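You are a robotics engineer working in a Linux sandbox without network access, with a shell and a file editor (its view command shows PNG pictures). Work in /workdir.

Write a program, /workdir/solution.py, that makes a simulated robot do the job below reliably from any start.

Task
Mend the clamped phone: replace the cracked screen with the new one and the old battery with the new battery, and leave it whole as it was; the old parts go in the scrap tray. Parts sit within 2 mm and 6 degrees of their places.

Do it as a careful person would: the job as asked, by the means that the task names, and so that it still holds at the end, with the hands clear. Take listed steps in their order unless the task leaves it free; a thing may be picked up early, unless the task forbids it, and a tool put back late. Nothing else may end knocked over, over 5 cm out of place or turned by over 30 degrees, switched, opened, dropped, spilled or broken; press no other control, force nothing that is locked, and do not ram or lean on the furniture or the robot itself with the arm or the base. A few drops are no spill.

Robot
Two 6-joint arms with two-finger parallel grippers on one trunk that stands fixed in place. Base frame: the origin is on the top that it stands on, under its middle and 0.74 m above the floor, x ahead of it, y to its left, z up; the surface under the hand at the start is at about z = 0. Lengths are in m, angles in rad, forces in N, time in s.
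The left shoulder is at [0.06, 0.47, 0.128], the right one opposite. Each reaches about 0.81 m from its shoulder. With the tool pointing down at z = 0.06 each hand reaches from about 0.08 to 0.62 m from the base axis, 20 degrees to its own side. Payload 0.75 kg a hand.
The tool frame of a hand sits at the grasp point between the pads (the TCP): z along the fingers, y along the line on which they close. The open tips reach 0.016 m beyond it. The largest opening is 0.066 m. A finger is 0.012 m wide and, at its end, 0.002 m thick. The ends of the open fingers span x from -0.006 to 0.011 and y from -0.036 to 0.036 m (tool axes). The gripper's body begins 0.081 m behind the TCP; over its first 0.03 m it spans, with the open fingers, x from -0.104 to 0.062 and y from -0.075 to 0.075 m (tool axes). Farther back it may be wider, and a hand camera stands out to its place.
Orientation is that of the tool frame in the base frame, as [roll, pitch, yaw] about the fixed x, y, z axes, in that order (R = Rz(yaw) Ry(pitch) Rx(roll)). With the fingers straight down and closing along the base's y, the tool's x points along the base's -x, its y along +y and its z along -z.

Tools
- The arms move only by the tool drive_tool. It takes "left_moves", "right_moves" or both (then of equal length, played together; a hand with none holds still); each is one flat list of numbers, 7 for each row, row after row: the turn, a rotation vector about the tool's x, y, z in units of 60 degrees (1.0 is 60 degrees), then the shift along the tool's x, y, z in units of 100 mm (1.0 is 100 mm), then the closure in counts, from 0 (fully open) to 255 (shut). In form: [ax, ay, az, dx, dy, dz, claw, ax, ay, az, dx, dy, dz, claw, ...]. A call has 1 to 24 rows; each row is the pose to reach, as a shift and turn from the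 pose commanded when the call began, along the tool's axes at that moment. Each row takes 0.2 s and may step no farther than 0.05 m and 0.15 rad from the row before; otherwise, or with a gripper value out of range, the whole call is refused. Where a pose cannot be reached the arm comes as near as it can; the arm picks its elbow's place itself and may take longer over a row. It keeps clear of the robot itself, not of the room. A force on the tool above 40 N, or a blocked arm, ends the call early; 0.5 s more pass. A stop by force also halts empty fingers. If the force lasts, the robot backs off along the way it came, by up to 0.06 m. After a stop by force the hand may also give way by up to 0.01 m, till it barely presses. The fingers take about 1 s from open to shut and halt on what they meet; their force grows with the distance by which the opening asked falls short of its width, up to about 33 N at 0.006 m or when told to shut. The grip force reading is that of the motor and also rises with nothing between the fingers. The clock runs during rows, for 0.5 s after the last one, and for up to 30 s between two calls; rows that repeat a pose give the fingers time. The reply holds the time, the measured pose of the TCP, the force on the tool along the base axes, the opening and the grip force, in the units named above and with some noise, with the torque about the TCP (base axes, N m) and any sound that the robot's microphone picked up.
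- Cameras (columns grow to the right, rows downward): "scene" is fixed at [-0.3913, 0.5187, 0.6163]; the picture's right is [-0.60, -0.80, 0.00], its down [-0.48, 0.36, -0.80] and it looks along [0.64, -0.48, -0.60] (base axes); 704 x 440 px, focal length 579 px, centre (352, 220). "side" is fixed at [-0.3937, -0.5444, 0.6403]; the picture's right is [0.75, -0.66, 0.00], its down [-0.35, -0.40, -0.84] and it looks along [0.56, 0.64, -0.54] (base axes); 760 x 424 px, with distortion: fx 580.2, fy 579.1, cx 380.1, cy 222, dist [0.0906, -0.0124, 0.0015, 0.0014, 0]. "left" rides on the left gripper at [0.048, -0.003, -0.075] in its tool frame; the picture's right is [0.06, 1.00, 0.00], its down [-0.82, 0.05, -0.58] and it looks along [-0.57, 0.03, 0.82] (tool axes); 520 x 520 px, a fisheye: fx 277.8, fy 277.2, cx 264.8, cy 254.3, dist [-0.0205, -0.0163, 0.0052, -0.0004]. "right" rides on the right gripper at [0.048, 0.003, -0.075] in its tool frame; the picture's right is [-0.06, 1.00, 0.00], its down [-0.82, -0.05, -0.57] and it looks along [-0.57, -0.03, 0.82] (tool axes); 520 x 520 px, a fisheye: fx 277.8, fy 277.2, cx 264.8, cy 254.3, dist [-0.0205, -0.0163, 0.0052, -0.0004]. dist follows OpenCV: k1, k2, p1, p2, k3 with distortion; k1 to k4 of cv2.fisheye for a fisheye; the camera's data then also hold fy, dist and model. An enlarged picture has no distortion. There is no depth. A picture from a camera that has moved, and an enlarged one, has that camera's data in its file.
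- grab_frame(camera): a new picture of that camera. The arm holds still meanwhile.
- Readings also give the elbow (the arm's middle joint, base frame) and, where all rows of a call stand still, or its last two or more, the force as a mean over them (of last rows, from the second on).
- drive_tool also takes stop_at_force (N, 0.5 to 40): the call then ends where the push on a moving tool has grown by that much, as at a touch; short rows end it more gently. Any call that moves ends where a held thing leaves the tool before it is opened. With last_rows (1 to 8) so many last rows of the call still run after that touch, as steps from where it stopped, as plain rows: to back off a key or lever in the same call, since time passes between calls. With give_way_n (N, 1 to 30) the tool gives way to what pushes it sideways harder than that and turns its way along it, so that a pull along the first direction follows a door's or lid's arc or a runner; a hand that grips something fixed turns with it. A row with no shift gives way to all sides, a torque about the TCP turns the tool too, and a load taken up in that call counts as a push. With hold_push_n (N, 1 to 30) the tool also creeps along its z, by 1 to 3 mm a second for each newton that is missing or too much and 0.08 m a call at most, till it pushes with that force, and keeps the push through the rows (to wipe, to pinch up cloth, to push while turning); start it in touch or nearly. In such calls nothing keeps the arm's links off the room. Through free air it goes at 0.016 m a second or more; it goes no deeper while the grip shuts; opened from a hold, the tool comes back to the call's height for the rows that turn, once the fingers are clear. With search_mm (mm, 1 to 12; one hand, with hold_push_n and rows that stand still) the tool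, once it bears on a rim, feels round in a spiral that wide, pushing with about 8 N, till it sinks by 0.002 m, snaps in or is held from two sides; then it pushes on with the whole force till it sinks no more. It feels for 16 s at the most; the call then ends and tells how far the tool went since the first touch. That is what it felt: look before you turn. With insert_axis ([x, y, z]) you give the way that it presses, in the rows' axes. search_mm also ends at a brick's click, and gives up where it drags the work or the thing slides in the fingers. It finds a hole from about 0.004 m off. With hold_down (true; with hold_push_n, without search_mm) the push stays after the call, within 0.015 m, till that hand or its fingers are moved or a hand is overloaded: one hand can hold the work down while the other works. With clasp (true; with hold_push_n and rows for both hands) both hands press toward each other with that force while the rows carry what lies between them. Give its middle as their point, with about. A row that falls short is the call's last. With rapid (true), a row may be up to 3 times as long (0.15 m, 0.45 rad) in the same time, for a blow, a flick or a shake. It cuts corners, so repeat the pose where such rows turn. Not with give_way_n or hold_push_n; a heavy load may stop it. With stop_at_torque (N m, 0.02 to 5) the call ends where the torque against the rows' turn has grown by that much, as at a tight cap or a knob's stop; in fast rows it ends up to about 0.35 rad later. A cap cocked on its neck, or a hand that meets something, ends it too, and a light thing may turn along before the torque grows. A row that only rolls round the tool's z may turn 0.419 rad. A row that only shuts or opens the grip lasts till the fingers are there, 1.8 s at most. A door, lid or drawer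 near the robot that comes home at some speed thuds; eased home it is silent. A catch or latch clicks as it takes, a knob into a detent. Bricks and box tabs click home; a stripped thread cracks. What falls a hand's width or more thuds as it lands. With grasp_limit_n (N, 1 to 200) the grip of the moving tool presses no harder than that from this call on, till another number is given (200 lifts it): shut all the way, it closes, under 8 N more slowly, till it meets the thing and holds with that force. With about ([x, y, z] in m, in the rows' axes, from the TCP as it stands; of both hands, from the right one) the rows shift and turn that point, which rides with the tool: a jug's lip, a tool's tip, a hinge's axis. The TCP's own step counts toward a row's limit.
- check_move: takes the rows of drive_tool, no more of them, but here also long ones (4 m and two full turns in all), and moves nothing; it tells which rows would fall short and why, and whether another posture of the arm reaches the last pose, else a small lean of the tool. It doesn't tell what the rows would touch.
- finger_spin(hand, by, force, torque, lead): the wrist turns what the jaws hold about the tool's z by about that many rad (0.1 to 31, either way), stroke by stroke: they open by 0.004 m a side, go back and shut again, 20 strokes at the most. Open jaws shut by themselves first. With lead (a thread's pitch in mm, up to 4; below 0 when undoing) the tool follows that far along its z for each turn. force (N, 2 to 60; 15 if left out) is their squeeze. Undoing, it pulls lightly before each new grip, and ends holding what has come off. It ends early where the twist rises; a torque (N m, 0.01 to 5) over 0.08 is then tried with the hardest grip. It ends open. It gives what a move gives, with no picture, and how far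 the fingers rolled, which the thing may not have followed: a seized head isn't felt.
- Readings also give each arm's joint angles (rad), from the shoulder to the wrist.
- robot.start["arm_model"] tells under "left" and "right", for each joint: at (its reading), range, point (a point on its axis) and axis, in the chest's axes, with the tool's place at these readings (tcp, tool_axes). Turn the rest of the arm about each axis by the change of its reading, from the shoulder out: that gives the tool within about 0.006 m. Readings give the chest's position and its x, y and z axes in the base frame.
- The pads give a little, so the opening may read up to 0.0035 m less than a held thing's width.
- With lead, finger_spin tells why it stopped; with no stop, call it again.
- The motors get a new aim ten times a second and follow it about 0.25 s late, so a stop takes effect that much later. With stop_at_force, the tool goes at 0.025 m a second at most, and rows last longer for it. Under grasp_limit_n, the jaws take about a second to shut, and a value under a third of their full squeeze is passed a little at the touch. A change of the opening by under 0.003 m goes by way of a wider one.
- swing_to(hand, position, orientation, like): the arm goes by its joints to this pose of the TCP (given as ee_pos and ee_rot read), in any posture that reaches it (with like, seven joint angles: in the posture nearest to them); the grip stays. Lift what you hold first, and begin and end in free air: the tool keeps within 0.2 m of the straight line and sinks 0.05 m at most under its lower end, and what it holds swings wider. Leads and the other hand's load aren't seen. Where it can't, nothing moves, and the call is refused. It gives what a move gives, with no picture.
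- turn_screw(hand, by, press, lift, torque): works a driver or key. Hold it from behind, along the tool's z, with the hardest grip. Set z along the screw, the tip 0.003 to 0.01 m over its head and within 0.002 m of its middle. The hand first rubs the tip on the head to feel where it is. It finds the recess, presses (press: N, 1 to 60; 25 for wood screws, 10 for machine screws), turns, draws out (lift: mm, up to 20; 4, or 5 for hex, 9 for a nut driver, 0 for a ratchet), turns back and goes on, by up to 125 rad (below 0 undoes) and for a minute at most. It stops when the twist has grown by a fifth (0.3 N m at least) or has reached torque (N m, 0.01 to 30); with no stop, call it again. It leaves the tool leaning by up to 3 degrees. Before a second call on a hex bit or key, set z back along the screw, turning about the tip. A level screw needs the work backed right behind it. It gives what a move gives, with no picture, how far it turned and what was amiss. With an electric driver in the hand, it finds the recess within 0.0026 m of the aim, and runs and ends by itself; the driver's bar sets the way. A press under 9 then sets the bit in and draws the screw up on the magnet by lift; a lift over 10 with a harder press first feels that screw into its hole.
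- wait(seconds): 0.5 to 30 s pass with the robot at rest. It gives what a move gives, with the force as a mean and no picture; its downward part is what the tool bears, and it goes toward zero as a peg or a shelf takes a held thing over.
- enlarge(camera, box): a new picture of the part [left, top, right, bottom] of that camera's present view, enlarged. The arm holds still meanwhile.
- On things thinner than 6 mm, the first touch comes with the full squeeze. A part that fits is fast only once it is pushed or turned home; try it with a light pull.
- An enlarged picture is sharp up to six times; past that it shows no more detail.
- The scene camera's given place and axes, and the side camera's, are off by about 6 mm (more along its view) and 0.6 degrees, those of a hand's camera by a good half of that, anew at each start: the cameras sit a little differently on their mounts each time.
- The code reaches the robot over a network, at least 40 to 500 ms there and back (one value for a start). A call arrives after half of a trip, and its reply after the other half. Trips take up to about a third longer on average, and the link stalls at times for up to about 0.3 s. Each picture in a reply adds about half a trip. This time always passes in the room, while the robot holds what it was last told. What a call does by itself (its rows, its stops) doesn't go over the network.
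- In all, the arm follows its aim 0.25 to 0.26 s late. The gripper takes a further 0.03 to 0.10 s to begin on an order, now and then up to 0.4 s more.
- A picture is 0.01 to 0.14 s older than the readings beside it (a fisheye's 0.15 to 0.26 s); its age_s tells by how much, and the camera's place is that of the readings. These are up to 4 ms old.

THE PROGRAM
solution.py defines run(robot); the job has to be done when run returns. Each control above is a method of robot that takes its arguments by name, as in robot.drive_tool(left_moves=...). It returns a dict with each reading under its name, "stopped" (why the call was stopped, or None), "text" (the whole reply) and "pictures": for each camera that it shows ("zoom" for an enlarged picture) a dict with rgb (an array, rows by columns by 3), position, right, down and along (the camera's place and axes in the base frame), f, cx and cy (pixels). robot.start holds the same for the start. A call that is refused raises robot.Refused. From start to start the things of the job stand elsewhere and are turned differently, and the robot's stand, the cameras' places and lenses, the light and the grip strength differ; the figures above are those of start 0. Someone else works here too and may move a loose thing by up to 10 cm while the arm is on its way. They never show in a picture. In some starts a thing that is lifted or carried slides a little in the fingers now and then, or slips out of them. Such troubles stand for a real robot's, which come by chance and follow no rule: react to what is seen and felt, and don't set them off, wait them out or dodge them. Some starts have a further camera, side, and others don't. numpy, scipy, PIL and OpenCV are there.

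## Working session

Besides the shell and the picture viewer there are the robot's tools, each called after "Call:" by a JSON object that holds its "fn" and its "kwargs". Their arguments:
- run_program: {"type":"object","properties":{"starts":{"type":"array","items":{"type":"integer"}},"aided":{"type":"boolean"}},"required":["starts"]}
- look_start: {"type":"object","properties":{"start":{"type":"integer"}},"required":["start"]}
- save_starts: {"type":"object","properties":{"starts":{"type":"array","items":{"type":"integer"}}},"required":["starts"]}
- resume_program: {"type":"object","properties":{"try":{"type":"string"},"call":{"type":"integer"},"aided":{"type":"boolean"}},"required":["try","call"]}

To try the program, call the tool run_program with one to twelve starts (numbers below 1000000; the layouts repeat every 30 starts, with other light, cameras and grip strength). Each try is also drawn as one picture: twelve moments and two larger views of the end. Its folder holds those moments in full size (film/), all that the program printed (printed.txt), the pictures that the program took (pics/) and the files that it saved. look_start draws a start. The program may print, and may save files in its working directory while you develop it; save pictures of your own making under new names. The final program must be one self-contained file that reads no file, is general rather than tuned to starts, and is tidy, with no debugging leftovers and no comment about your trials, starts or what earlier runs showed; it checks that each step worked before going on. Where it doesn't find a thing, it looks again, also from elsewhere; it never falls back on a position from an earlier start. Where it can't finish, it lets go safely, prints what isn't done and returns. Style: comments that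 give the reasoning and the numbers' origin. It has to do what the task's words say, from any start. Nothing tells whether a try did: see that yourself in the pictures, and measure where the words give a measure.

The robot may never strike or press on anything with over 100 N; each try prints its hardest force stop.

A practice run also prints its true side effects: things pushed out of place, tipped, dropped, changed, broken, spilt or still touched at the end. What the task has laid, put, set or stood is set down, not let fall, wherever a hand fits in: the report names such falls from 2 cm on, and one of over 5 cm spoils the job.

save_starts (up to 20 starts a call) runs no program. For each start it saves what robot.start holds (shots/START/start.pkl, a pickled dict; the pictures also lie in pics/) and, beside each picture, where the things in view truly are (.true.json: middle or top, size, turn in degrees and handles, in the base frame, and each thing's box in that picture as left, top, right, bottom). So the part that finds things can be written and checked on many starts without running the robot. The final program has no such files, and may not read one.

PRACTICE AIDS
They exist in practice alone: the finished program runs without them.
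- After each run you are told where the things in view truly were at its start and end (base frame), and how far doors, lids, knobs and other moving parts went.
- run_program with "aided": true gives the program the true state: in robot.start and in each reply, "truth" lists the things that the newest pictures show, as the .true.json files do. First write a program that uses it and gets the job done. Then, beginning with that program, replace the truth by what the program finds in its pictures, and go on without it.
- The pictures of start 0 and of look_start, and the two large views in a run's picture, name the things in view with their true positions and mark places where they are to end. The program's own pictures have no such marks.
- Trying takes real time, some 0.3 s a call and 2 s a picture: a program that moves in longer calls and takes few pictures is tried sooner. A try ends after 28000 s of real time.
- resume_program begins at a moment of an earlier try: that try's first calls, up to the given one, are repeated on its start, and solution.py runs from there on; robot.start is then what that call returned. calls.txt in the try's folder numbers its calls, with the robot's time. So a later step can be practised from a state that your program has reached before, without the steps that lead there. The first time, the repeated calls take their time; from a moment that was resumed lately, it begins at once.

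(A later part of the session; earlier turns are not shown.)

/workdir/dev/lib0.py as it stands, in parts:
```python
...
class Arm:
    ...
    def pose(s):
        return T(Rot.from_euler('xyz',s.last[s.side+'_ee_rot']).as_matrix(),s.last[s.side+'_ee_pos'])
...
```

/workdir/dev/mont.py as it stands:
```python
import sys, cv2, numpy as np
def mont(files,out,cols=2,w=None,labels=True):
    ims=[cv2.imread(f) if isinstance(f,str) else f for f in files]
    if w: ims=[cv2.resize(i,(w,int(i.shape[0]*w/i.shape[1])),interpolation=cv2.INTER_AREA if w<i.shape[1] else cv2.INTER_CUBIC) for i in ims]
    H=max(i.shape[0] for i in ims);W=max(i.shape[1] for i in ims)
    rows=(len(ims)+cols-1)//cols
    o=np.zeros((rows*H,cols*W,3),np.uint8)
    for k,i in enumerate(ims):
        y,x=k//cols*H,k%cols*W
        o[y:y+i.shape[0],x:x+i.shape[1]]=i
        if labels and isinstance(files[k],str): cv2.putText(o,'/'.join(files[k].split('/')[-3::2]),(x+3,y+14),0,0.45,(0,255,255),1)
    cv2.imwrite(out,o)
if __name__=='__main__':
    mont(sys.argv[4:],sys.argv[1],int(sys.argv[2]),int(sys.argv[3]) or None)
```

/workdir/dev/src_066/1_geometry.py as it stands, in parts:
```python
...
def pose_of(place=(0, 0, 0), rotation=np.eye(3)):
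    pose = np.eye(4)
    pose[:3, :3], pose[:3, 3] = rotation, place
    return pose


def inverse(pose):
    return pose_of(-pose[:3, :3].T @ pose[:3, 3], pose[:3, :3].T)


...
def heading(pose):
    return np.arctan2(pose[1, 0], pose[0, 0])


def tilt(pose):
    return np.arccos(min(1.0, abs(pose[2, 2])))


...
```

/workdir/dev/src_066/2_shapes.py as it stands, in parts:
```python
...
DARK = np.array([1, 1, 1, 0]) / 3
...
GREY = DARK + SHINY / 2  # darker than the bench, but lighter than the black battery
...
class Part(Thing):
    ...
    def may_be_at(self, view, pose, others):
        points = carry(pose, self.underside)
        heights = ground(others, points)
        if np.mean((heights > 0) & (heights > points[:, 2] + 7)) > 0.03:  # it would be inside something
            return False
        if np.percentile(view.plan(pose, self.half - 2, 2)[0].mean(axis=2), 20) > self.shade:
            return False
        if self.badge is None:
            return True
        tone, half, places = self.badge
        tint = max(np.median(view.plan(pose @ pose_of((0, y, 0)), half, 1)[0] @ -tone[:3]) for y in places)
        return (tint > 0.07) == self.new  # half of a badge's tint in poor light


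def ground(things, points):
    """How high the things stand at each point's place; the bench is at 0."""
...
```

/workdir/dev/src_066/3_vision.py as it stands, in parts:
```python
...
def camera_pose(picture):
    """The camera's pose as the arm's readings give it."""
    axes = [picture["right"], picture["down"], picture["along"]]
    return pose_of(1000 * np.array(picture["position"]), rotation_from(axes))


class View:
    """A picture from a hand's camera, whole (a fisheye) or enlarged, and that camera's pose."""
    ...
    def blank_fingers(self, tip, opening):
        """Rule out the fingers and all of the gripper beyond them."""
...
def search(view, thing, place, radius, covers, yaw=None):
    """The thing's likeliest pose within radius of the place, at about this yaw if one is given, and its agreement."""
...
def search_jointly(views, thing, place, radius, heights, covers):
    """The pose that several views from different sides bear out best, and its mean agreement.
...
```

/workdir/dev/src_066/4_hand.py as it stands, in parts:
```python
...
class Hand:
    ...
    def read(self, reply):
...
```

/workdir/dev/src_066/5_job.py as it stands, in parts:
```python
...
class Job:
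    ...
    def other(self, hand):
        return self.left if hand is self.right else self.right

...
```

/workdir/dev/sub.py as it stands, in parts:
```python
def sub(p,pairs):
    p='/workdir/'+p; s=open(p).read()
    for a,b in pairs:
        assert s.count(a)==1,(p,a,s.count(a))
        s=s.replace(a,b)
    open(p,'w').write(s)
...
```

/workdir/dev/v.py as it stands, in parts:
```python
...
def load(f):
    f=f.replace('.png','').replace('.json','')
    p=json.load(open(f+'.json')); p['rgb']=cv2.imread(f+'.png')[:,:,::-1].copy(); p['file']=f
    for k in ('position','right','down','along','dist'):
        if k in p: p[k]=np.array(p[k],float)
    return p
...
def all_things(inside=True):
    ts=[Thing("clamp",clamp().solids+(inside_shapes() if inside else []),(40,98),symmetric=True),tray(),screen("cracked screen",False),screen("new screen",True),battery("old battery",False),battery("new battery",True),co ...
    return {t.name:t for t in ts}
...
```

Call:
{"fn": "run_program", "kwargs": {"starts": [99,100,101,102,103,104,105,106,107,108,109,110]}}

```text
start 99: the program ran to its end; ended at 766 s after 548 calls; force stops 0; side effects: none; picture: runs/066_start99/film.png
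truly, at the start (base frame, m): new battery middle [0.298, 0.263, 0.014], turned -106.0 degrees; new screen middle [0.232, 0.18, 0.006], turned 164.0 degrees; cracked screen middle [0.193, 0.01, 0.027], turned -90.0 degrees; scrap top [0.218, -0.235, 0.004], turned -90.0 degrees; leaflet middle [0.518, -0.028, 0.133], turned -91.0 degrees; parts board middle [0.258, 0.276, 0.006], turned -106.0 degrees; parts board middle [0.333, 0.01, 0.006], turned -90.0 degrees; scrap tray middle [0.218, -0.235, 0.012], turned -90.0 degrees; earpiece middle [0.225, 0.52, 0.007], turned -90.0 degrees; front shell middle [0.286, 0.565, 0.011], turned -90.0 degrees; key mat middle [0.161, 0.525, 0.015], turned -90.0 degrees; parts board middle [0.223, 0.565, 0.006], turned -90.0 degrees; display window middle [0.225, 0.605, 0.013], turned -90.0 degrees
truly, at the end (base frame, m): new battery middle [0.193, 0.005, 0.023], turned -90.0 degrees; new screen middle [0.193, 0.01, 0.027], turned -90.0 degrees; cracked screen middle [0.2, -0.232, 0.007], turned -91.0 degrees; old battery middle [0.253, -0.226, 0.006], turned -90.0 degrees; scrap top [0.218, -0.235, 0.004], turned -90.0 degrees; parts board middle [0.258, 0.276, 0.006], turned -106.0 degrees; scrap tray middle [0.218, -0.235, 0.012], turned -90.0 degrees; key mat middle [0.161, 0.525, 0.015], turned -90.0 degrees; front shell middle [0.286, 0.565, 0.011], turned -90.0 degrees; parts board middle [0.223, 0.565, 0.006], turned -90.0 degrees; display window middle [0.225, 0.605, 0.013], turned -90.0 degrees; parts board middle [0.333, 0.01, 0.006], turned -90.0 degrees; leaflet middle [0.518, -0.028, 0.133], turned -91.0 degrees
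Trying again: the left hand doesn't see the clamp.
Trying again: the cracked screen has left the fingers.
Trying again: the new screen has left the fingers.
The phone is mended.

start 100: the program ran to its end; ended at 639 s after 473 calls; force stops 0; side effects: none; picture: runs/066_start100/film.png
truly, at the start (base frame, m): new battery middle [0.292, 0.239, 0.014], turned -94.0 degrees; new screen middle [0.18, 0.138, 0.01], turned 29.0 degrees; cracked screen middle [0.193, 0.01, 0.027], turned -90.0 degrees; scrap top [0.218, -0.235, 0.004], turned -90.0 degrees; parts board middle [0.251, 0.243, 0.006], turned -94.0 degrees; parts board middle [0.333, 0.01, 0.006], turned -90.0 degrees; leaflet middle [0.52, -0.01, 0.133], turned -89.0 degrees; scrap tray middle [0.218, -0.235, 0.012], turned -90.0 degrees; earpiece middle [0.225, 0.52, 0.007], turned -90.0 degrees; front shell middle [0.286, 0.565, 0.011], turned -90.0 degrees; key mat middle [0.161, 0.525, 0.015], turned -90.0 degrees; parts board middle [0.223, 0.565, 0.006], turned -90.0 degrees
truly, at the end (base frame, m): new battery middle [0.193, 0.006, 0.023], turned -90.0 degrees; new screen middle [0.193, 0.01, 0.027], turned -90.0 degrees; cracked screen middle [0.196, -0.231, 0.007], turned -90.0 degrees; old battery middle [0.252, -0.228, 0.006], turned -90.0 degrees; scrap top [0.218, -0.235, 0.004], turned -90.0 degrees; parts board middle [0.251, 0.243, 0.006], turned -94.0 degrees; scrap tray middle [0.218, -0.235, 0.012], turned -90.0 degrees; parts board middle [0.333, 0.01, 0.006], turned -90.0 degrees; leaflet middle [0.52, -0.01, 0.133], turned -89.0 degrees
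The phone is mended.

start 101: the program ran to its end; ended at 674 s after 507 calls; force stops 0; side effects: none; picture: runs/066_start101/film.png
truly, at the start (base frame, m): new battery middle [0.314, 0.317, 0.014], turned -86.0 degrees; new screen middle [0.25, 0.408, 0.007], turned 10.0 degrees; cracked screen middle [0.193, 0.06, 0.027], turned -90.0 degrees; scrap top [0.218, -0.185, 0.004], turned -90.0 degrees; parts board middle [0.272, 0.315, 0.006], turned -86.0 degrees; front shell middle [0.286, 0.615, 0.011], turned -90.0 degrees; earpiece middle [0.225, 0.57, 0.007], turned -90.0 degrees; leaflet middle [0.516, 0.088, 0.133], turned -95.0 degrees; key mat middle [0.161, 0.575, 0.015], turned -90.0 degrees; parts board middle [0.223, 0.615, 0.006], turned -90.0 degrees; scrap tray middle [0.218, -0.185, 0.012], turned -90.0 degrees; display window middle [0.225, 0.655, 0.013], turned -90.0 degrees; parts board middle [0.333, 0.06, 0.006], turned -90.0 degrees; small display middle [0.161, 0.66, 0.014], turned -90.0 degrees
truly, at the end (base frame, m): new battery middle [0.193, 0.055, 0.023], turned -90.0 degrees; new screen middle [0.193, 0.06, 0.027], turned -90.0 degrees; cracked screen middle [0.199, -0.185, 0.007], turned -90.0 degrees; old battery middle [0.255, -0.18, 0.006], turned -90.0 degrees; scrap top [0.218, -0.185, 0.004], turned -90.0 degrees; parts board middle [0.272, 0.315, 0.006], turned -86.0 degrees; scrap tray middle [0.218, -0.185, 0.012], turned -90.0 degrees; earpiece middle [0.225, 0.57, 0.007], turned -90.0 degrees; key mat middle [0.161, 0.575, 0.015], turned -90.0 degrees; front shell middle [0.286, 0.615, 0.011], turned -90.0 degrees; parts board middle [0.333, 0.06, 0.006], turned -90.0 degrees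; parts board middle [0.223, 0.615, 0.006], turned -90.0 degrees; leaflet middle [0.516, 0.088, 0.133], turned -95.0 degrees; display window middle [0.225, 0.655, 0.013], turned -90.0 degrees
Trying again: the coil plate has left the fingers.
The phone is mended.

start 102: the program ran to its end; ended at 813 s after 550 calls; force stops 0; side effects: none; picture: runs/066_start102/film.png
truly, at the start (base frame, m): new battery middle [0.228, 0.268, 0.014], turned -81.0 degrees; new screen middle [0.087, 0.178, 0.006], turned -95.0 degrees; cracked screen middle [0.193, 0.01, 0.027], turned -90.0 degrees; scrap top [0.218, -0.235, 0.004], turned -90.0 degrees; leaflet middle [0.507, -0.063, 0.133], turned -88.0 degrees; parts board middle [0.333, 0.01, 0.006], turned -90.0 degrees; parts board middle [0.187, 0.263, 0.006], turned -81.0 degrees; scrap tray middle [0.218, -0.235, 0.012], turned -90.0 degrees; earpiece middle [0.225, 0.52, 0.007], turned -90.0 degrees; front shell middle [0.286, 0.565, 0.011], turned -90.0 degrees; key mat middle [0.161, 0.525, 0.015], turned -90.0 degrees; parts board middle [0.223, 0.565, 0.006], turned -90.0 degrees; display window middle [0.225, 0.605, 0.013], turned -90.0 degrees
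truly, at the end (base frame, m): new battery middle [0.193, 0.005, 0.023], turned -90.0 degrees; new screen middle [0.193, 0.01, 0.027], turned -90.0 degrees; cracked screen middle [0.198, -0.233, 0.007], turned -90.0 degrees; old battery middle [0.255, -0.228, 0.006], turned -90.0 degrees; scrap top [0.218, -0.235, 0.004], turned -90.0 degrees; scrap tray middle [0.218, -0.235, 0.012], turned -90.0 degrees; parts board middle [0.187, 0.263, 0.006], turned -81.0 degrees; key mat middle [0.161, 0.525, 0.015], turned -90.0 degrees; front shell middle [0.286, 0.565, 0.011], turned -90.0 degrees; parts board middle [0.223, 0.565, 0.006], turned -90.0 degrees; display window middle [0.225, 0.605, 0.013], turned -90.0 degrees; small display middle [0.161, 0.61, 0.014], turned -90.0 degrees; leaflet middle [0.507, -0.063, 0.133], turned -88.0 degrees; parts board middle [0.333, 0.01, 0.006], turned -90.0 degrees
Trying again: the new screen has left the fingers.
The phone is mended.

start 103: the program ran to its end; ended at 625 s after 484 calls; force stops 0; side effects: none; picture: runs/066_start103/film.png
truly, at the start (base frame, m): new battery middle [0.311, 0.278, 0.014], turned -81.0 degrees; new screen middle [0.164, 0.285, 0.006], turned -80.0 degrees; cracked screen middle [0.293, 0.06, 0.027], turned -90.0 degrees; scrap top [0.318, -0.185, 0.004], turned -90.0 degrees; scrap tray middle [0.318, -0.185, 0.012], turned -90.0 degrees; parts board middle [0.433, 0.06, 0.006], turned -90.0 degrees; parts board middle [0.269, 0.272, 0.006], turned -81.0 degrees; leaflet middle [0.617, 0.164, 0.133], turned -92.0 degrees; earpiece middle [0.325, 0.57, 0.007], turned -90.0 degrees; key mat middle [0.261, 0.575, 0.015], turned -90.0 degrees
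truly, at the end (base frame, m): new battery middle [0.293, 0.055, 0.023], turned -90.0 degrees; new screen middle [0.293, 0.06, 0.027], turned -90.0 degrees; cracked screen middle [0.298, -0.185, 0.007], turned -90.0 degrees; old battery middle [0.351, -0.179, 0.006], turned -90.0 degrees; scrap top [0.318, -0.185, 0.004], turned -90.0 degrees; parts board middle [0.269, 0.272, 0.006], turned -81.0 degrees; scrap tray middle [0.318, -0.185, 0.012], turned -90.0 degrees; key mat middle [0.261, 0.575, 0.015], turned -90.0 degrees; earpiece middle [0.325, 0.57, 0.007], turned -90.0 degrees; parts board middle [0.323, 0.615, 0.006], turned -90.0 degrees; front shell middle [0.386, 0.615, 0.011], turned -90.0 degrees; parts board middle [0.433, 0.06, 0.006], turned -90.0 degrees; leaflet middle [0.617, 0.164, 0.133], turned -92.0 degrees
The phone is mended.

start 104: the program ran to its end; ended at 851 s after 514 calls; force stops 0; side effects: none; picture: runs/066_start104/film.png
truly, at the start (base frame, m): new battery middle [0.28, 0.205, 0.014], turned -74.0 degrees; new screen middle [0.226, -0.024, 0.007], turned 76.0 degrees; cracked screen middle [0.293, -0.04, 0.027], turned -90.0 degrees; scrap top [0.318, -0.285, 0.004], turned -90.0 degrees; parts board middle [0.239, 0.195, 0.006], turned -74.0 degrees; parts board middle [0.433, -0.04, 0.006], turned -90.0 degrees; scrap tray middle [0.318, -0.285, 0.012], turned -90.0 degrees; leaflet middle [0.612, -0.115, 0.133], turned -93.0 degrees; earpiece middle [0.325, 0.47, 0.007], turned -90.0 degrees; key mat middle [0.261, 0.475, 0.015], turned -90.0 degrees
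truly, at the end (base frame, m): new battery middle [0.293, -0.045, 0.023], turned -90.0 degrees; connector bracket middle [0.293, -0.005, 0.025], turned -91.0 degrees; coil plate middle [0.293, -0.051, 0.025], turned -90.0 degrees; new screen middle [0.293, -0.04, 0.027], turned -90.0 degrees; cracked screen middle [0.297, -0.286, 0.007], turned -90.0 degrees; old battery middle [0.353, -0.28, 0.006], turned -90.0 degrees; scrap top [0.318, -0.285, 0.004], turned -90.0 degrees; scrap tray middle [0.318, -0.285, 0.012], turned -90.0 degrees; key mat middle [0.261, 0.475, 0.015], turned -90.0 degrees; parts board middle [0.239, 0.195, 0.006], turned -74.0 degrees; parts board middle [0.323, 0.515, 0.006], turned -90.0 degrees; front shell middle [0.386, 0.515, 0.011], turned -90.0 degrees; display window middle [0.325, 0.555, 0.013], turned -90.0 degrees; small display middle [0.261, 0.56, 0.014], turned -90.0 degrees; parts board middle [0.433, -0.04, 0.006], turned -90.0 degrees; leaflet middle [0.612, -0.115, 0.133], turned -93.0 degrees
The phone is mended.

start 105: the program ran to its end; ended at 692 s after 494 calls; force stops 0; side effects: none; picture: runs/066_start105/film.png
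truly, at the start (base frame, m): new battery middle [0.377, 0.252, 0.014], turned -95.0 degrees; new screen middle [0.176, 0.039, 0.003], turned -132.0 degrees; cracked screen middle [0.293, 0.01, 0.027], turned -90.0 degrees; scrap top [0.318, -0.235, 0.004], turned -90.0 degrees; scrap tray middle [0.318, -0.235, 0.012], turned -90.0 degrees; parts board middle [0.336, 0.258, 0.006], turned -95.0 degrees; parts board middle [0.433, 0.01, 0.006], turned -90.0 degrees; leaflet middle [0.622, 0.045, 0.133], turned -90.0 degrees; earpiece middle [0.325, 0.52, 0.007], turned -90.0 degrees; key mat middle [0.261, 0.525, 0.015], turned -90.0 degrees
truly, at the end (base frame, m): new battery middle [0.293, 0.006, 0.023], turned -90.0 degrees; new screen middle [0.293, 0.01, 0.027], turned -90.0 degrees; cracked screen middle [0.297, -0.222, 0.007], turned -90.0 degrees; old battery middle [0.347, -0.254, 0.009], turned -103.0 degrees; scrap top [0.318, -0.235, 0.004], turned -90.0 degrees; parts board middle [0.336, 0.258, 0.006], turned -95.0 degrees; scrap tray middle [0.318, -0.235, 0.012], turned -90.0 degrees; key mat middle [0.261, 0.525, 0.015], turned -90.0 degrees; parts board middle [0.323, 0.565, 0.006], turned -90.0 degrees; front shell middle [0.386, 0.565, 0.011], turned -90.0 degrees; small display middle [0.261, 0.61, 0.014], turned -90.0 degrees; parts board middle [0.433, 0.01, 0.006], turned -90.0 degrees
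Trying again: the cracked screen has left the fingers.
Trying again: the old battery has left the fingers.
The phone is mended.

start 106: the program ran to its end; ended at 935 s after 558 calls; force stops 0; side effects: none; picture: runs/066_start106/film.png
truly, at the start (base frame, m): new battery middle [0.313, 0.303, 0.014], turned -87.0 degrees; new screen middle [0.45, 0.292, 0.003], turned -72.0 degrees; cracked screen middle [0.293, 0.06, 0.027], turned -90.0 degrees; scrap top [0.318, -0.185, 0.004], turned -90.0 degrees; parts board middle [0.271, 0.302, 0.006], turned -87.0 degrees; scrap tray middle [0.318, -0.185, 0.012], turned -90.0 degrees; parts board middle [0.433, 0.06, 0.006], turned -90.0 degrees; earpiece middle [0.325, 0.57, 0.007], turned -90.0 degrees; key mat middle [0.261, 0.575, 0.015], turned -90.0 degrees; leaflet middle [0.623, 0.091, 0.133], turned -91.0 degrees; front shell middle [0.386, 0.615, 0.011], turned -90.0 degrees; parts board middle [0.323, 0.615, 0.006], turned -90.0 degrees; display window middle [0.325, 0.655, 0.013], turned -90.0 degrees; small display middle [0.261, 0.66, 0.014], turned -90.0 degrees
truly, at the end (base frame, m): new battery middle [0.293, 0.056, 0.023], turned -90.0 degrees; new screen middle [0.293, 0.06, 0.027], turned -90.0 degrees; cracked screen middle [0.298, -0.184, 0.007], turned -90.0 degrees; old battery middle [0.354, -0.178, 0.006], turned -90.0 degrees; scrap top [0.318, -0.185, 0.004], turned -90.0 degrees; parts board middle [0.271, 0.302, 0.006], turned -87.0 degrees; scrap tray middle [0.318, -0.185, 0.012], turned -90.0 degrees; key mat middle [0.261, 0.575, 0.015], turned -90.0 degrees; parts board middle [0.323, 0.615, 0.006], turned -90.0 degrees; front shell middle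 [0.386, 0.615, 0.011], turned -90.0 degrees; display window middle [0.325, 0.655, 0.013], turned -90.0 degrees; small display middle [0.261, 0.66, 0.014], turned -90.0 degrees; parts board middle [0.433, 0.06, 0.006], turned -90.0 degrees; leaflet middle [0.623, 0.091, 0.133], turned -91.0 degrees
Trying again: the coil plate is not where it was.
The phone is mended.

start 107: the program ran to its end; ended at 599 s after 466 calls; force stops 0; side effects: none; picture: runs/066_start107/film.png
truly, at the start (base frame, m): new battery middle [0.183, 0.292, 0.014], turned -91.0 degrees; new screen middle [0.016, 0.235, 0.005], turned -106.0 degrees; cracked screen middle [0.193, 0.06, 0.027], turned -90.0 degrees; scrap top [0.218, -0.185, 0.004], turned -90.0 degrees; parts board middle [0.333, 0.06, 0.006], turned -90.0 degrees; scrap tray middle [0.218, -0.185, 0.012], turned -90.0 degrees; leaflet middle [0.518, 0.103, 0.133], turned -89.0 degrees; parts board middle [0.141, 0.294, 0.006], turned -91.0 degrees; earpiece middle [0.225, 0.57, 0.007], turned -90.0 degrees; key mat middle [0.161, 0.575, 0.015], turned -90.0 degrees
truly, at the end (base frame, m): new battery middle [0.193, 0.056, 0.023], turned -90.0 degrees; new screen middle [0.193, 0.06, 0.027], turned -90.0 degrees; cracked screen middle [0.197, -0.185, 0.007], turned -90.0 degrees; old battery middle [0.253, -0.179, 0.006], turned -90.0 degrees; scrap top [0.218, -0.185, 0.004], turned -90.0 degrees; parts board middle [0.141, 0.294, 0.006], turned -91.0 degrees; scrap tray middle [0.218, -0.185, 0.012], turned -90.0 degrees; key mat middle [0.161, 0.575, 0.015], turned -90.0 degrees; front shell middle [0.286, 0.615, 0.011], turned -90.0 degrees; parts board middle [0.333, 0.06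, 0.006], turned -90.0 degrees; parts board middle [0.223, 0.615, 0.006], turned -90.0 degrees; leaflet middle [0.518, 0.103, 0.133], turned -89.0 degrees; display window middle [0.225, 0.655, 0.013], turned -90.0 degrees; small display middle [0.161, 0.66, 0.014], turned -90.0 degrees
The phone is mended.

start 108: the program ran to its end; ended at 635 s after 465 calls; force stops 0; side effects: none; picture: runs/066_start108/film.png
truly, at the start (base frame, m): new battery middle [0.299, 0.273, 0.014], turned -84.0 degrees; new screen middle [0.137, 0.078, 0.003], turned -69.0 degrees; cracked screen middle [0.293, 0.06, 0.027], turned -90.0 degrees; scrap top [0.318, -0.185, 0.004], turned -90.0 degrees; scrap tray middle [0.318, -0.185, 0.012], turned -90.0 degrees; parts board middle [0.257, 0.271, 0.006], turned -84.0 degrees; parts board middle [0.433, 0.06, 0.006], turned -90.0 degrees; earpiece middle [0.325, 0.57, 0.007], turned -90.0 degrees; front shell middle [0.386, 0.615, 0.011], turned -90.0 degrees; key mat middle [0.261, 0.575, 0.015], turned -90.0 degrees; leaflet middle [0.61, 0.02, 0.133], turned -93.0 degrees; parts board middle [0.323, 0.615, 0.006], turned -90.0 degrees; display window middle [0.325, 0.655, 0.013], turned -90.0 degrees; small display middle [0.261, 0.66, 0.014], turned -90.0 degrees
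truly, at the end (base frame, m): new battery middle [0.293, 0.056, 0.023], turned -90.0 degrees; new screen middle [0.293, 0.06, 0.027], turned -90.0 degrees; cracked screen middle [0.298, -0.182, 0.007], turned 90.0 degrees; old battery middle [0.353, -0.177, 0.006], turned -90.0 degrees; scrap top [0.318, -0.185, 0.004], turned -90.0 degrees; parts board middle [0.257, 0.271, 0.006], turned -84.0 degrees; scrap tray middle [0.318, -0.185, 0.012], turned -90.0 degrees; key mat middle [0.261, 0.575, 0.015], turned -90.0 degrees; parts board middle [0.323, 0.615, 0.006], turned -90.0 degrees; front shell middle [0.386, 0.615, 0.011], turned -90.0 degrees; display window middle [0.325, 0.655, 0.013], turned -90.0 degrees; small display middle [0.261, 0.66, 0.014], turned -90.0 degrees; parts board middle [0.433, 0.06, 0.006], turned -90.0 degrees
The phone is mended.

start 109: the program ran to its end; ended at 861 s after 503 calls; force stops 0; side effects: none; picture: runs/066_start109/film.png
truly, at the start (base frame, m): new battery middle [0.349, 0.343, 0.014], turned -62.0 degrees; new screen middle [0.136, 0.241, 0.003], turned -96.0 degrees; cracked screen middle [0.243, 0.06, 0.027], turned -90.0 degrees; scrap top [0.268, -0.185, 0.004], turned -90.0 degrees; parts board middle [0.383, 0.06, 0.006], turned -90.0 degrees; scrap tray middle [0.268, -0.185, 0.012], turned -90.0 degrees; parts board middle [0.312, 0.324, 0.006], turned -62.0 degrees; leaflet middle [0.572, 0.19, 0.133], turned -88.0 degrees; earpiece middle [0.275, 0.57, 0.007], turned -90.0 degrees; key mat middle [0.211, 0.575, 0.015], turned -90.0 degrees; front shell middle [0.336, 0.615, 0.011], turned -90.0 degrees
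truly, at the end (base frame, m): new battery middle [0.243, 0.056, 0.023], turned -90.0 degrees; new screen middle [0.243, 0.06, 0.027], turned -90.0 degrees; cracked screen middle [0.247, -0.181, 0.007], turned -90.0 degrees; old battery middle [0.303, -0.178, 0.006], turned -90.0 degrees; scrap top [0.268, -0.185, 0.004], turned -90.0 degrees; parts board middle [0.312, 0.324, 0.006], turned -62.0 degrees; scrap tray middle [0.268, -0.185, 0.012], turned -90.0 degrees; earpiece middle [0.275, 0.57, 0.007], turned -90.0 degrees; key mat middle [0.211, 0.575, 0.015], turned -90.0 degrees; front shell middle [0.336, 0.615, 0.011], turned -90.0 degrees; parts board middle [0.273, 0.615, 0.006], turned -90.0 degrees; leaflet middle [0.572, 0.19, 0.133], turned -88.0 degrees; parts board middle [0.383, 0.06, 0.006], turned -90.0 degrees; display window middle [0.275, 0.655, 0.013], turned -90.0 degrees; small display middle [0.211, 0.66, 0.014], turned -90.0 degrees
The phone is mended.

start 110: the program ran to its end; ended at 936 s after 580 calls; force stops 0; side effects: none; picture: runs/066_start110/film.png
truly, at the start (base frame, m): new battery middle [0.26, 0.268, 0.014], turned -83.0 degrees; new screen middle [0.115, 0.145, 0.006], turned -94.0 degrees; cracked screen middle [0.293, 0.06, 0.027], turned -90.0 degrees; scrap top [0.318, -0.185, 0.004], turned -90.0 degrees; scrap tray middle [0.318, -0.185, 0.012], turned -90.0 degrees; parts board middle [0.218, 0.265, 0.006], turned -83.0 degrees; parts board middle [0.433, 0.06, 0.006], turned -90.0 degrees; leaflet middle [0.614, 0.095, 0.133], turned -88.0 degrees
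truly, at the end (base frame, m): new battery middle [0.293, 0.056, 0.023], turned -90.0 degrees; new screen middle [0.293, 0.06, 0.027], turned -90.0 degrees; cracked screen middle [0.299, -0.184, 0.007], turned 90.0 degrees; old battery middle [0.332, -0.15, 0.011], turned 90.0 degrees; scrap top [0.318, -0.185, 0.004], turned -90.0 degrees; parts board middle [0.218, 0.265, 0.006], turned -83.0 degrees; scrap tray middle [0.318, -0.185, 0.012], turned -90.0 degrees; parts board middle [0.323, 0.615, 0.006], turned -90.0 degrees; parts board middle [0.433, 0.06, 0.006], turned -90.0 degrees; leaflet middle [0.614, 0.095, 0.133], turned -88.0 degrees
Trying again: the old battery has left the fingers.
Trying again: the old battery is nowhere to be seen.
Trying again: the coil plate is not where it was.
The phone is mended.
```

View /workdir/runs/066_start110/film.png

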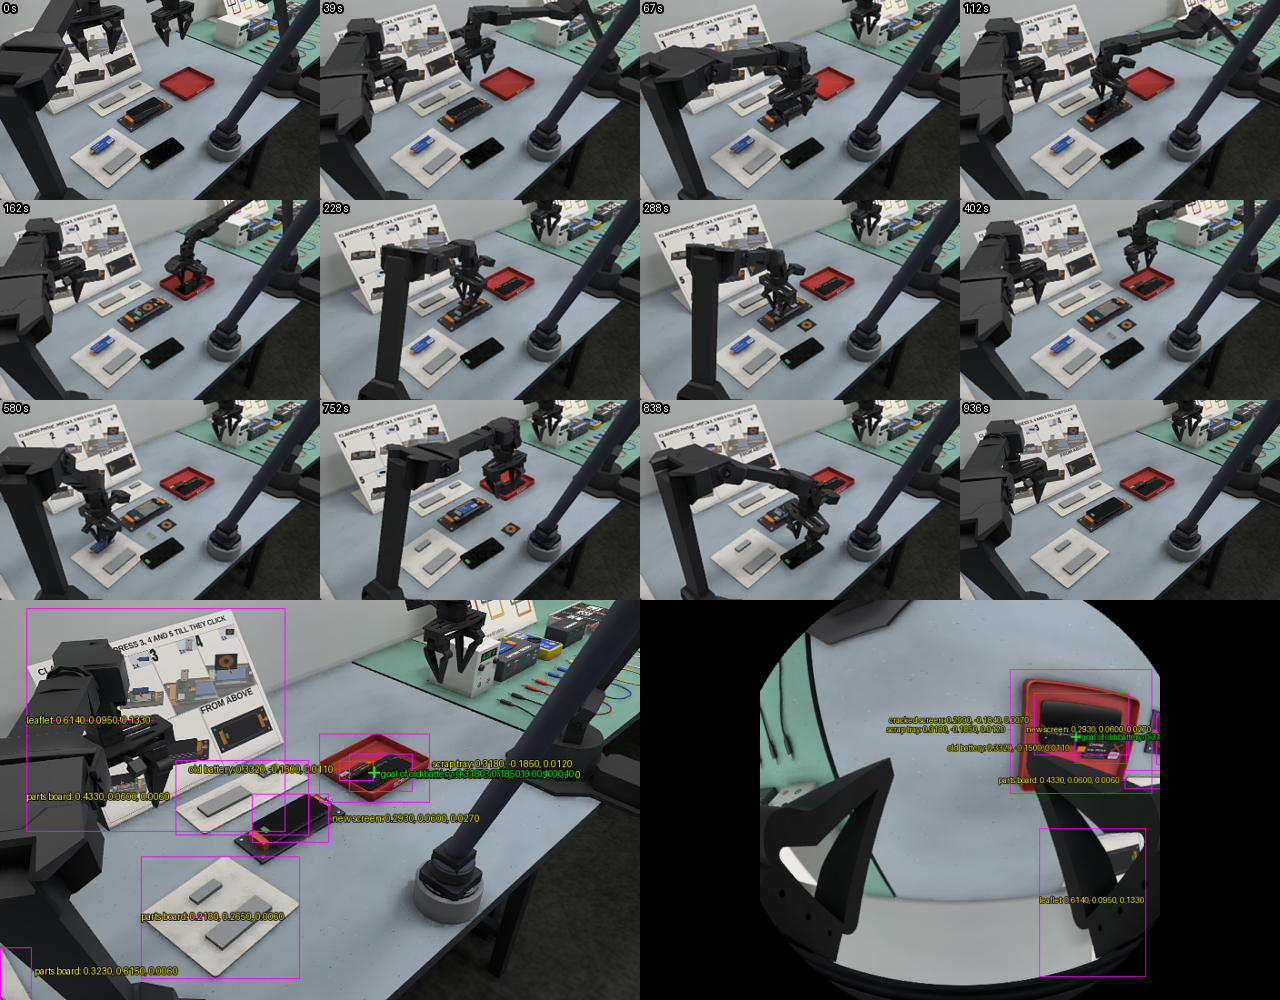

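```bash
cd /workdir; cp solution.py dev/plain_066.py; ls runs/066_start110; ls runs/066_start110/film; head -5 runs/066_start110/calls.txt
```

```text
calls.txt
film
film.png
pics
printed.txt
solution.py
00_0s.png
01_39s.png
02_67s.png
03_112s.png
04_162s.png
05_228s.png
06_288s.png
07_402s.png
08_580s.png
09_752s.png
10_838s.png
11_936s.png
1 0.9 s swing_to
2 1.9 s swing_to
3 3.1 s wait
4 3.4 s grab_frame
5 5.1 s wait
```

```bash
cd /workdir; ls runs/066_start110/pics | grep -v json | awk 'NR>60 && NR<135' | tr '\n' ' '; echo; awk '$2>340 && $2<580 && /grab_frame/' runs/066_start110/calls.txt | tr '\n' ';'; cat dev/v.py | head -60
```

```text
244_right.png 245_zoom.png 249_right.png 250_zoom.png 255_right.png 256_zoom.png 259_right.png 260_zoom.png 264_right.png 265_zoom.png 282_right.png 286_right.png 291_right.png 295_right.png 298_right.png 301_right.png 307_left.png 310_left.png 317_left.png 320_left.png 326_left.png 335_right.png 338_right.png 341_right.png 349_left.png 350_zoom.png 354_left.png 355_zoom.png 358_left.png 359_zoom.png 363_left.png 364_zoom.png 369_left.png 370_zoom.png 376_left.png 377_zoom.png 380_left.png 381_zoom.png 391_left.png 392_zoom.png 399_left.png 400_zoom.png 404_left.png 405_zoom.png 408_left.png 409_zoom.png 412_left.png 413_zoom.png 420_left.png 421_zoom.png 426_left.png 427_zoom.png 432_left.png 433_zoom.png 437_left.png 438_zoom.png 445_left.png 446_zoom.png 450_left.png 451_zoom.png 458_left.png 459_zoom.png 463_left.png 464_zoom.png 476_left.png 477_zoom.png 481_left.png 482_zoom.png 492_left.png 496_left.png 500_left.png 506_left.png 507_zoom.png 510_left.png 
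209 352.0 s grab_frame;213 356.9 s grab_frame;219 363.1 s grab_frame;223 366.9 s grab_frame;228 373.6 s grab_frame;244 406.9 s grab_frame;248 411.9 s grab_frame;253 418.3 s grab_frame;256 437.1 s grab_frame;259 444.6 s grab_frame;262 453.0 s grab_frame;267 465.5 s grab_frame;270 473.1 s grab_frame;276 486.1 s grab_frame;279 495.0 s grab_frame;285 506.0 s grab_frame;293 521.9 s grab_frame;296 525.9 s grab_frame;299 529.7 s grab_frame;306 562.9 s grab_frame;311 568.5 s grab_frame;315 572.4 s grab_frame;320 578.1 s grab_frame;import sys,glob,json,pickle,time; sys.path.insert(0,'/workdir/dev')
from mont import mont
from plot import panel,save
for f in sorted(glob.glob('/workdir/src/*.py')): exec(compile(open(f).read(),f,'exec'))
np.set_printoptions(precision=2,suppress=True,linewidth=170)
def load(f):
    f=f.replace('.png','').replace('.json','')
    p=json.load(open(f+'.json')); p['rgb']=cv2.imread(f+'.png')[:,:,::-1].copy(); p['file']=f
    for k in ('position','right','down','along','dist'):
        if k in p: p[k]=np.array(p[k],float)
    return p
def draw(view,items,scale=1,gamma=0.7):
    im=cv2.resize((255*(view.light[:,:,::-1])**(gamma/2.2)*np.where(view.clear,1,.75)[...,None]).astype(np.uint8),None,fx=scale,fy=scale,interpolation=cv2.INTER_CUBIC)
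    for thing,pose,*cov in items:
        e=Edges(view,thing,pose,cov[0] if cov else ()).seek(2)
        for a,m,w in zip(e.pixels,e.misses(pose),e.strength):
            cv2.circle(im,tuple(int(round(v*16)) for v in (a+.5)*scale-.5),14,(0,255,0) if abs(m)<1.2 and w>.2 else (0,0,255),-1,cv2.LINE_AA,4)
    return im
def truth(s):
    seen={}
    for f in glob.glob('/workdir/shots/%d/pics/*.true.json'%(s%30)):
        for t in json.load(open(f))['things']:
            if 'centre' in t: seen[t['name']+('' if t['name']!='parts board' else str(t['size'][0]))]=t
    return seen
def all_things(inside=True):
    ts=[Thing("clamp",clamp().solids+(inside_shapes() if inside else []),(40,98),symmetric=True),tray(),screen("cracked screen",False),screen("new screen",True),battery("old battery",False),battery("new battery",True),coil(),bracket()]
    return {t.name:t for t in ts}
_index={}
def sights(run):
    run=glob.glob('/workdir/runs/'+run+'*')[0]
    L=pickle.load(open(run+'/log.pkl','rb'))['sights']
    _index[run]=[(f,json.load(open(f))) for f in sorted(glob.glob(run+'/pics/*.json')) if 'true' not in f]
    for s in L: s['run']=run
    return L
def replay(s):
    """views, thing, covers of a recorded sighting"""
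    views=[]
    for pose,key,blank in zip(s['poses'],s['keys'],s['blanks']):
        c=[f for f,j in _index[s['run']] if np.allclose(j['position'],key[0],atol=2e-4) and abs(j['f']-key[1])<.2]
        ps=[load(f) for f in c]; p=min(ps,key=lambda p:abs(float(p['rgb'][::16,::16].sum())-key[3]))
        v=View(p,pose); v.file=p['file']
        if blank: v.blank_fingers(pose@blank[0],blank[1])
        views.append(v)
    T=all_things(s['inside']); covers=[]; T['clamp'].fixed=s['call']>20
    for n,p in s['covers']: T[n].pose=p; covers.append(T[n])
    return views,T[s['name']],covers
def deg(e): return '%s %s' % (np.round(e[:3], 2), np.round(np.degrees(e[3:]), 1))
```

```bash
cd /workdir/runs/066_start110/pics; python3 /workdir/dev/mont.py /workdir/dev/m1.png 3 520 282_right.png 286_right.png 291_right.png 335_right.png 338_right.png 341_right.png; ls | tail -12
```

```text
622_right.json
622_right.png
623_zoom.json
623_zoom.png
627_right.json
627_right.png
628_zoom.json
628_zoom.png
631_right.json
631_right.png
632_zoom.json
632_zoom.png
```

View /workdir/dev/m1.png

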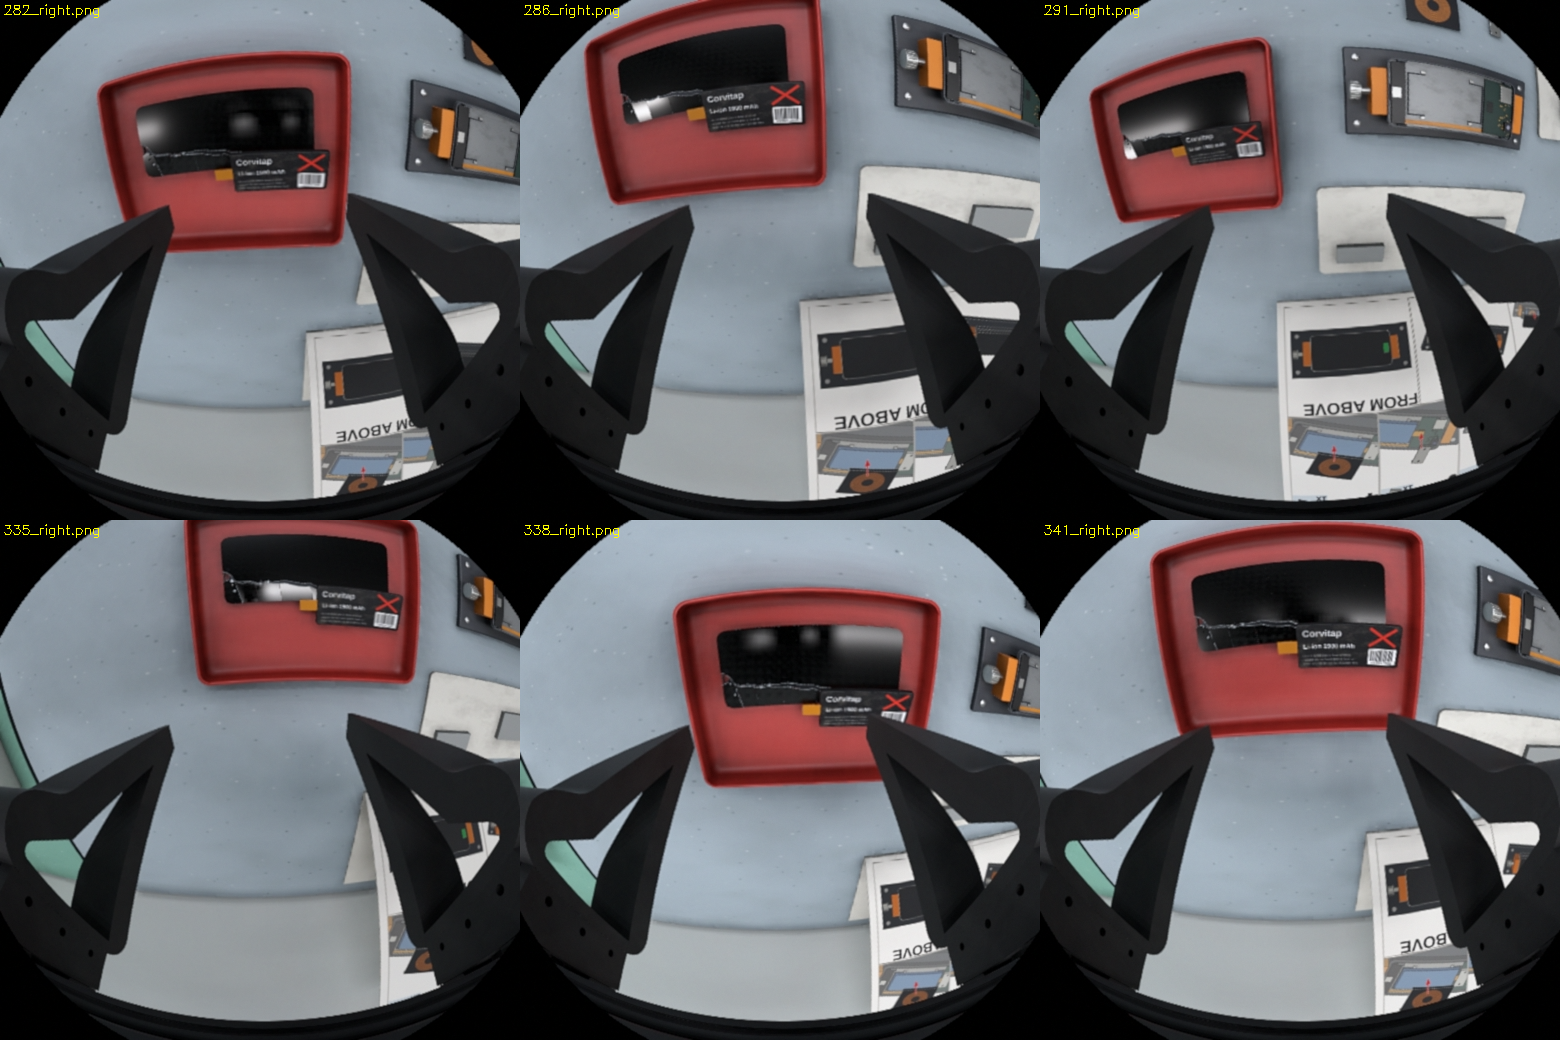

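```bash
cd /workdir; cat > dev/k6.py <<'EOF'
exec(open('/workdir/dev/v.py').read())
run='/workdir/runs/066_start110/pics/'
def V(n):
    p=load(run+'%d_right'%n); v=View(p,camera_pose(p))
    tip=v.pose@inverse(mount); v.blank_fingers(tip,66); return v
S=pickle.load(open('/workdir/runs/060_start94/state6_557.pkl','rb')); mount=S['hands']['right']['mount']
for tone in (DARK,GREY):
  for ns in ((282,286,291),(335,338,341)):
    views=[V(n) for n in ns]; T=all_things()
    t=T['scrap tray']; t.pose,s=search(views[0],t,np.array([318,-185,24.]),80,[]); 
    c=T['cracked screen']; c.pose,s2=search(views[0],c,np.array([299,-185,9.]),60,[t])
    b=T['old battery']; b.shapes[0].tone=tone
    print(t.pose[:3,3],s,c.pose[:3,3],s2)
    for v in views:
        for h in (8,17):
            p,s=search(v,b,np.array([330,-150,h]),130,[t,c]); print('   ',h,None if p is None else (p[:3,3].round(),round(np.degrees(heading(p))),round(np.degrees(tilt(p)))),round(s,2))
    p,s=search_jointly(views,b,np.array([330,-150]),130,[8,17,28],[t,c]); print('joint',p[:3,3],s)
EOF
python3 dev/k6.py
```

```text
[ 315.83 -180.25   21.55] 1.0 [ 296.84 -179.01    7.67] 0.7698412698412699
    8 (array([ 330., -138.,   12.]), 179, 13) 0.68
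    17 (array([ 330., -139.,   12.]), -180, 14) 0.66
    8 (array([ 331., -139.,    9.]), -180, 2) 0.71
    17 (array([ 331., -139.,   11.]), -180, 13) 0.7
    8 (array([ 329., -136.,   15.]), -179, 14) 0.78
    17 (array([ 330., -138.,    8.]), -180, 3) 0.82
joint [ 331.01 -138.56    6.35] 0.705716383260631
[ 317.27 -180.17   22.96] 1.0 [ 299.26 -178.73   10.08] 0.7301587301587301
    8 (array([ 332., -140.,   17.]), -180, 12) 0.7
    17 (array([ 332., -140.,   17.]), -180, 12) 0.7
    8 (array([287., -16.,   7.]), -37, 2) 0.36
    17 (array([ 329., -139.,   13.]), -179, 8) 0.62
    8 (array([ 330., -139.,   14.]), 180, 11) 0.84
    17 (array([ 330., -139.,   14.]), 180, 12) 0.84
joint [ 330.23 -139.18   12.  ] 0.7112176723827209
[ 315.83 -180.25   21.55] 1.0 [ 296.84 -179.01    7.67] 0.7698412698412699
    8 (array([ 330., -139.,   12.]), -180, 13) 0.91
    17 (array([ 330., -139.,   12.]), -180, 13) 0.92
    8 (array([ 331., -139.,   11.]), -179, 14) 0.96
    17 (array([ 331., -139.,   11.]), -179, 14) 0.96
    8 (array([ 330., -137.,   13.]), -179, 16) 0.78
    17 (array([ 330., -136.,   14.]), -179, 16) 0.77
joint [ 331.21 -138.93    8.33] 0.8628586752480558
[ 317.27 -180.17   22.96] 1.0 [ 299.26 -178.73   10.08] 0.7301587301587301
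    8 (array([ 332., -139.,   12.]), 179, 12) 0.86
    17 (array([ 332., -139.,    9.]), 180, 1) 0.89
    8 (array([ 330., -139.,   15.]), 180, 15) 0.87
    17 (array([ 330., -140.,   15.]), 180, 15) 0.89
    8 (array([ 330., -139.,   14.]), -180, 13) 0.88
    17 (array([ 330., -139.,   14.]), -180, 13) 0.87
joint [ 331.12 -138.89   11.38] 0.8691222916569269
```

```bash
cd /workdir; cat > dev/k6.py <<'EOF'
exec(open('/workdir/dev/v.py').read())
run='/workdir/runs/066_start110/pics/'
def V(n):
    p=load(run+'%d_right'%n); v=View(p,camera_pose(p))
    tip=v.pose@inverse(mount); v.blank_fingers(tip,66); return v
S=pickle.load(open('/workdir/runs/060_start94/state6_557.pkl','rb')); mount=S['hands']['right']['mount']
views=[V(n) for n in (282,286,291)]; T=all_things()
t=T['scrap tray']; tp,s=search(views[0],t,np.array([318,-185,24.]),80,[]); t.pose=tp
c=T['cracked screen']; cp,s2=search(views[0],c,np.array([299,-185,9.]),60,[t])
b=T['old battery']
for d in ((0,0,0),(0,0,3),(0,0,6),(0,-8,0),(0,-14,0),(5,0,0),(0,0,-5)):
    t.pose=pose_of(d)@tp; c.pose=pose_of(d)@cp
    p,s=search_jointly(views,b,np.array([330,-150]),130,[8,17,28],[t,c]); print(d,'joint',None if p is None else p[:3,3],s)
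EOF
python3 dev/k6.py
```

```text
(0, 0, 0) joint [ 331.01 -138.56    6.35] 0.705716383260631
(0, 0, 3) joint [310.03  -8.2   19.72] 0.30256410256410254
(0, 0, 6) joint [ 330.35 -139.18   12.59] 0.7682313329372152
(0, -8, 0) joint [ 330.94 -139.59    6.47] 0.8336275752858159
(0, -14, 0) joint [312.01 -19.59  34.27] 0.3717948717948718
(5, 0, 0) joint [ 331.   -138.58    5.82] 0.9358505971409198
(0, 0, -5) joint [ 330.9  -138.77    7.02] 0.7290700941143419
```

```bash
cd /workdir; cat > /tmp/e.py <<'EOF'
exec(open('/workdir/dev/sub.py').read())
sub('src/2_shapes.py',[
('''        heights = ground(others, points)
        if np.mean((heights > 0)''','''        heights = ground([other for other in others if other.fixed], points)  # only their places are known that well
        if np.mean((heights > 0)'''),
])
EOF
python3 /tmp/e.py; python3 dev/k6.py; dev/build.sh 'draw=1,draw_below=0.7,drops=1,seed=11' dev/drop.py; awk 'length>120' src/*.py
```

```text
(0, 0, 0) joint [ 331.04 -138.52    6.21] 0.7115162201038295
(0, 0, 3) joint [ 330.98 -138.51    6.28] 0.8794480755265068
(0, 0, 6) joint [ 331.03 -138.6     9.83] 0.9334346504559271
(0, -8, 0) joint [ 330.94 -139.57    6.45] 0.8359449307604262
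(0, -14, 0) joint [ 330.96 -139.41    6.65] 0.7419946196300301
(5, 0, 0) joint [ 331.   -138.58    5.82] 0.9358505971409198
(0, 0, -5) joint [ 330.9  -138.77    7.02] 0.7290700941143419
```

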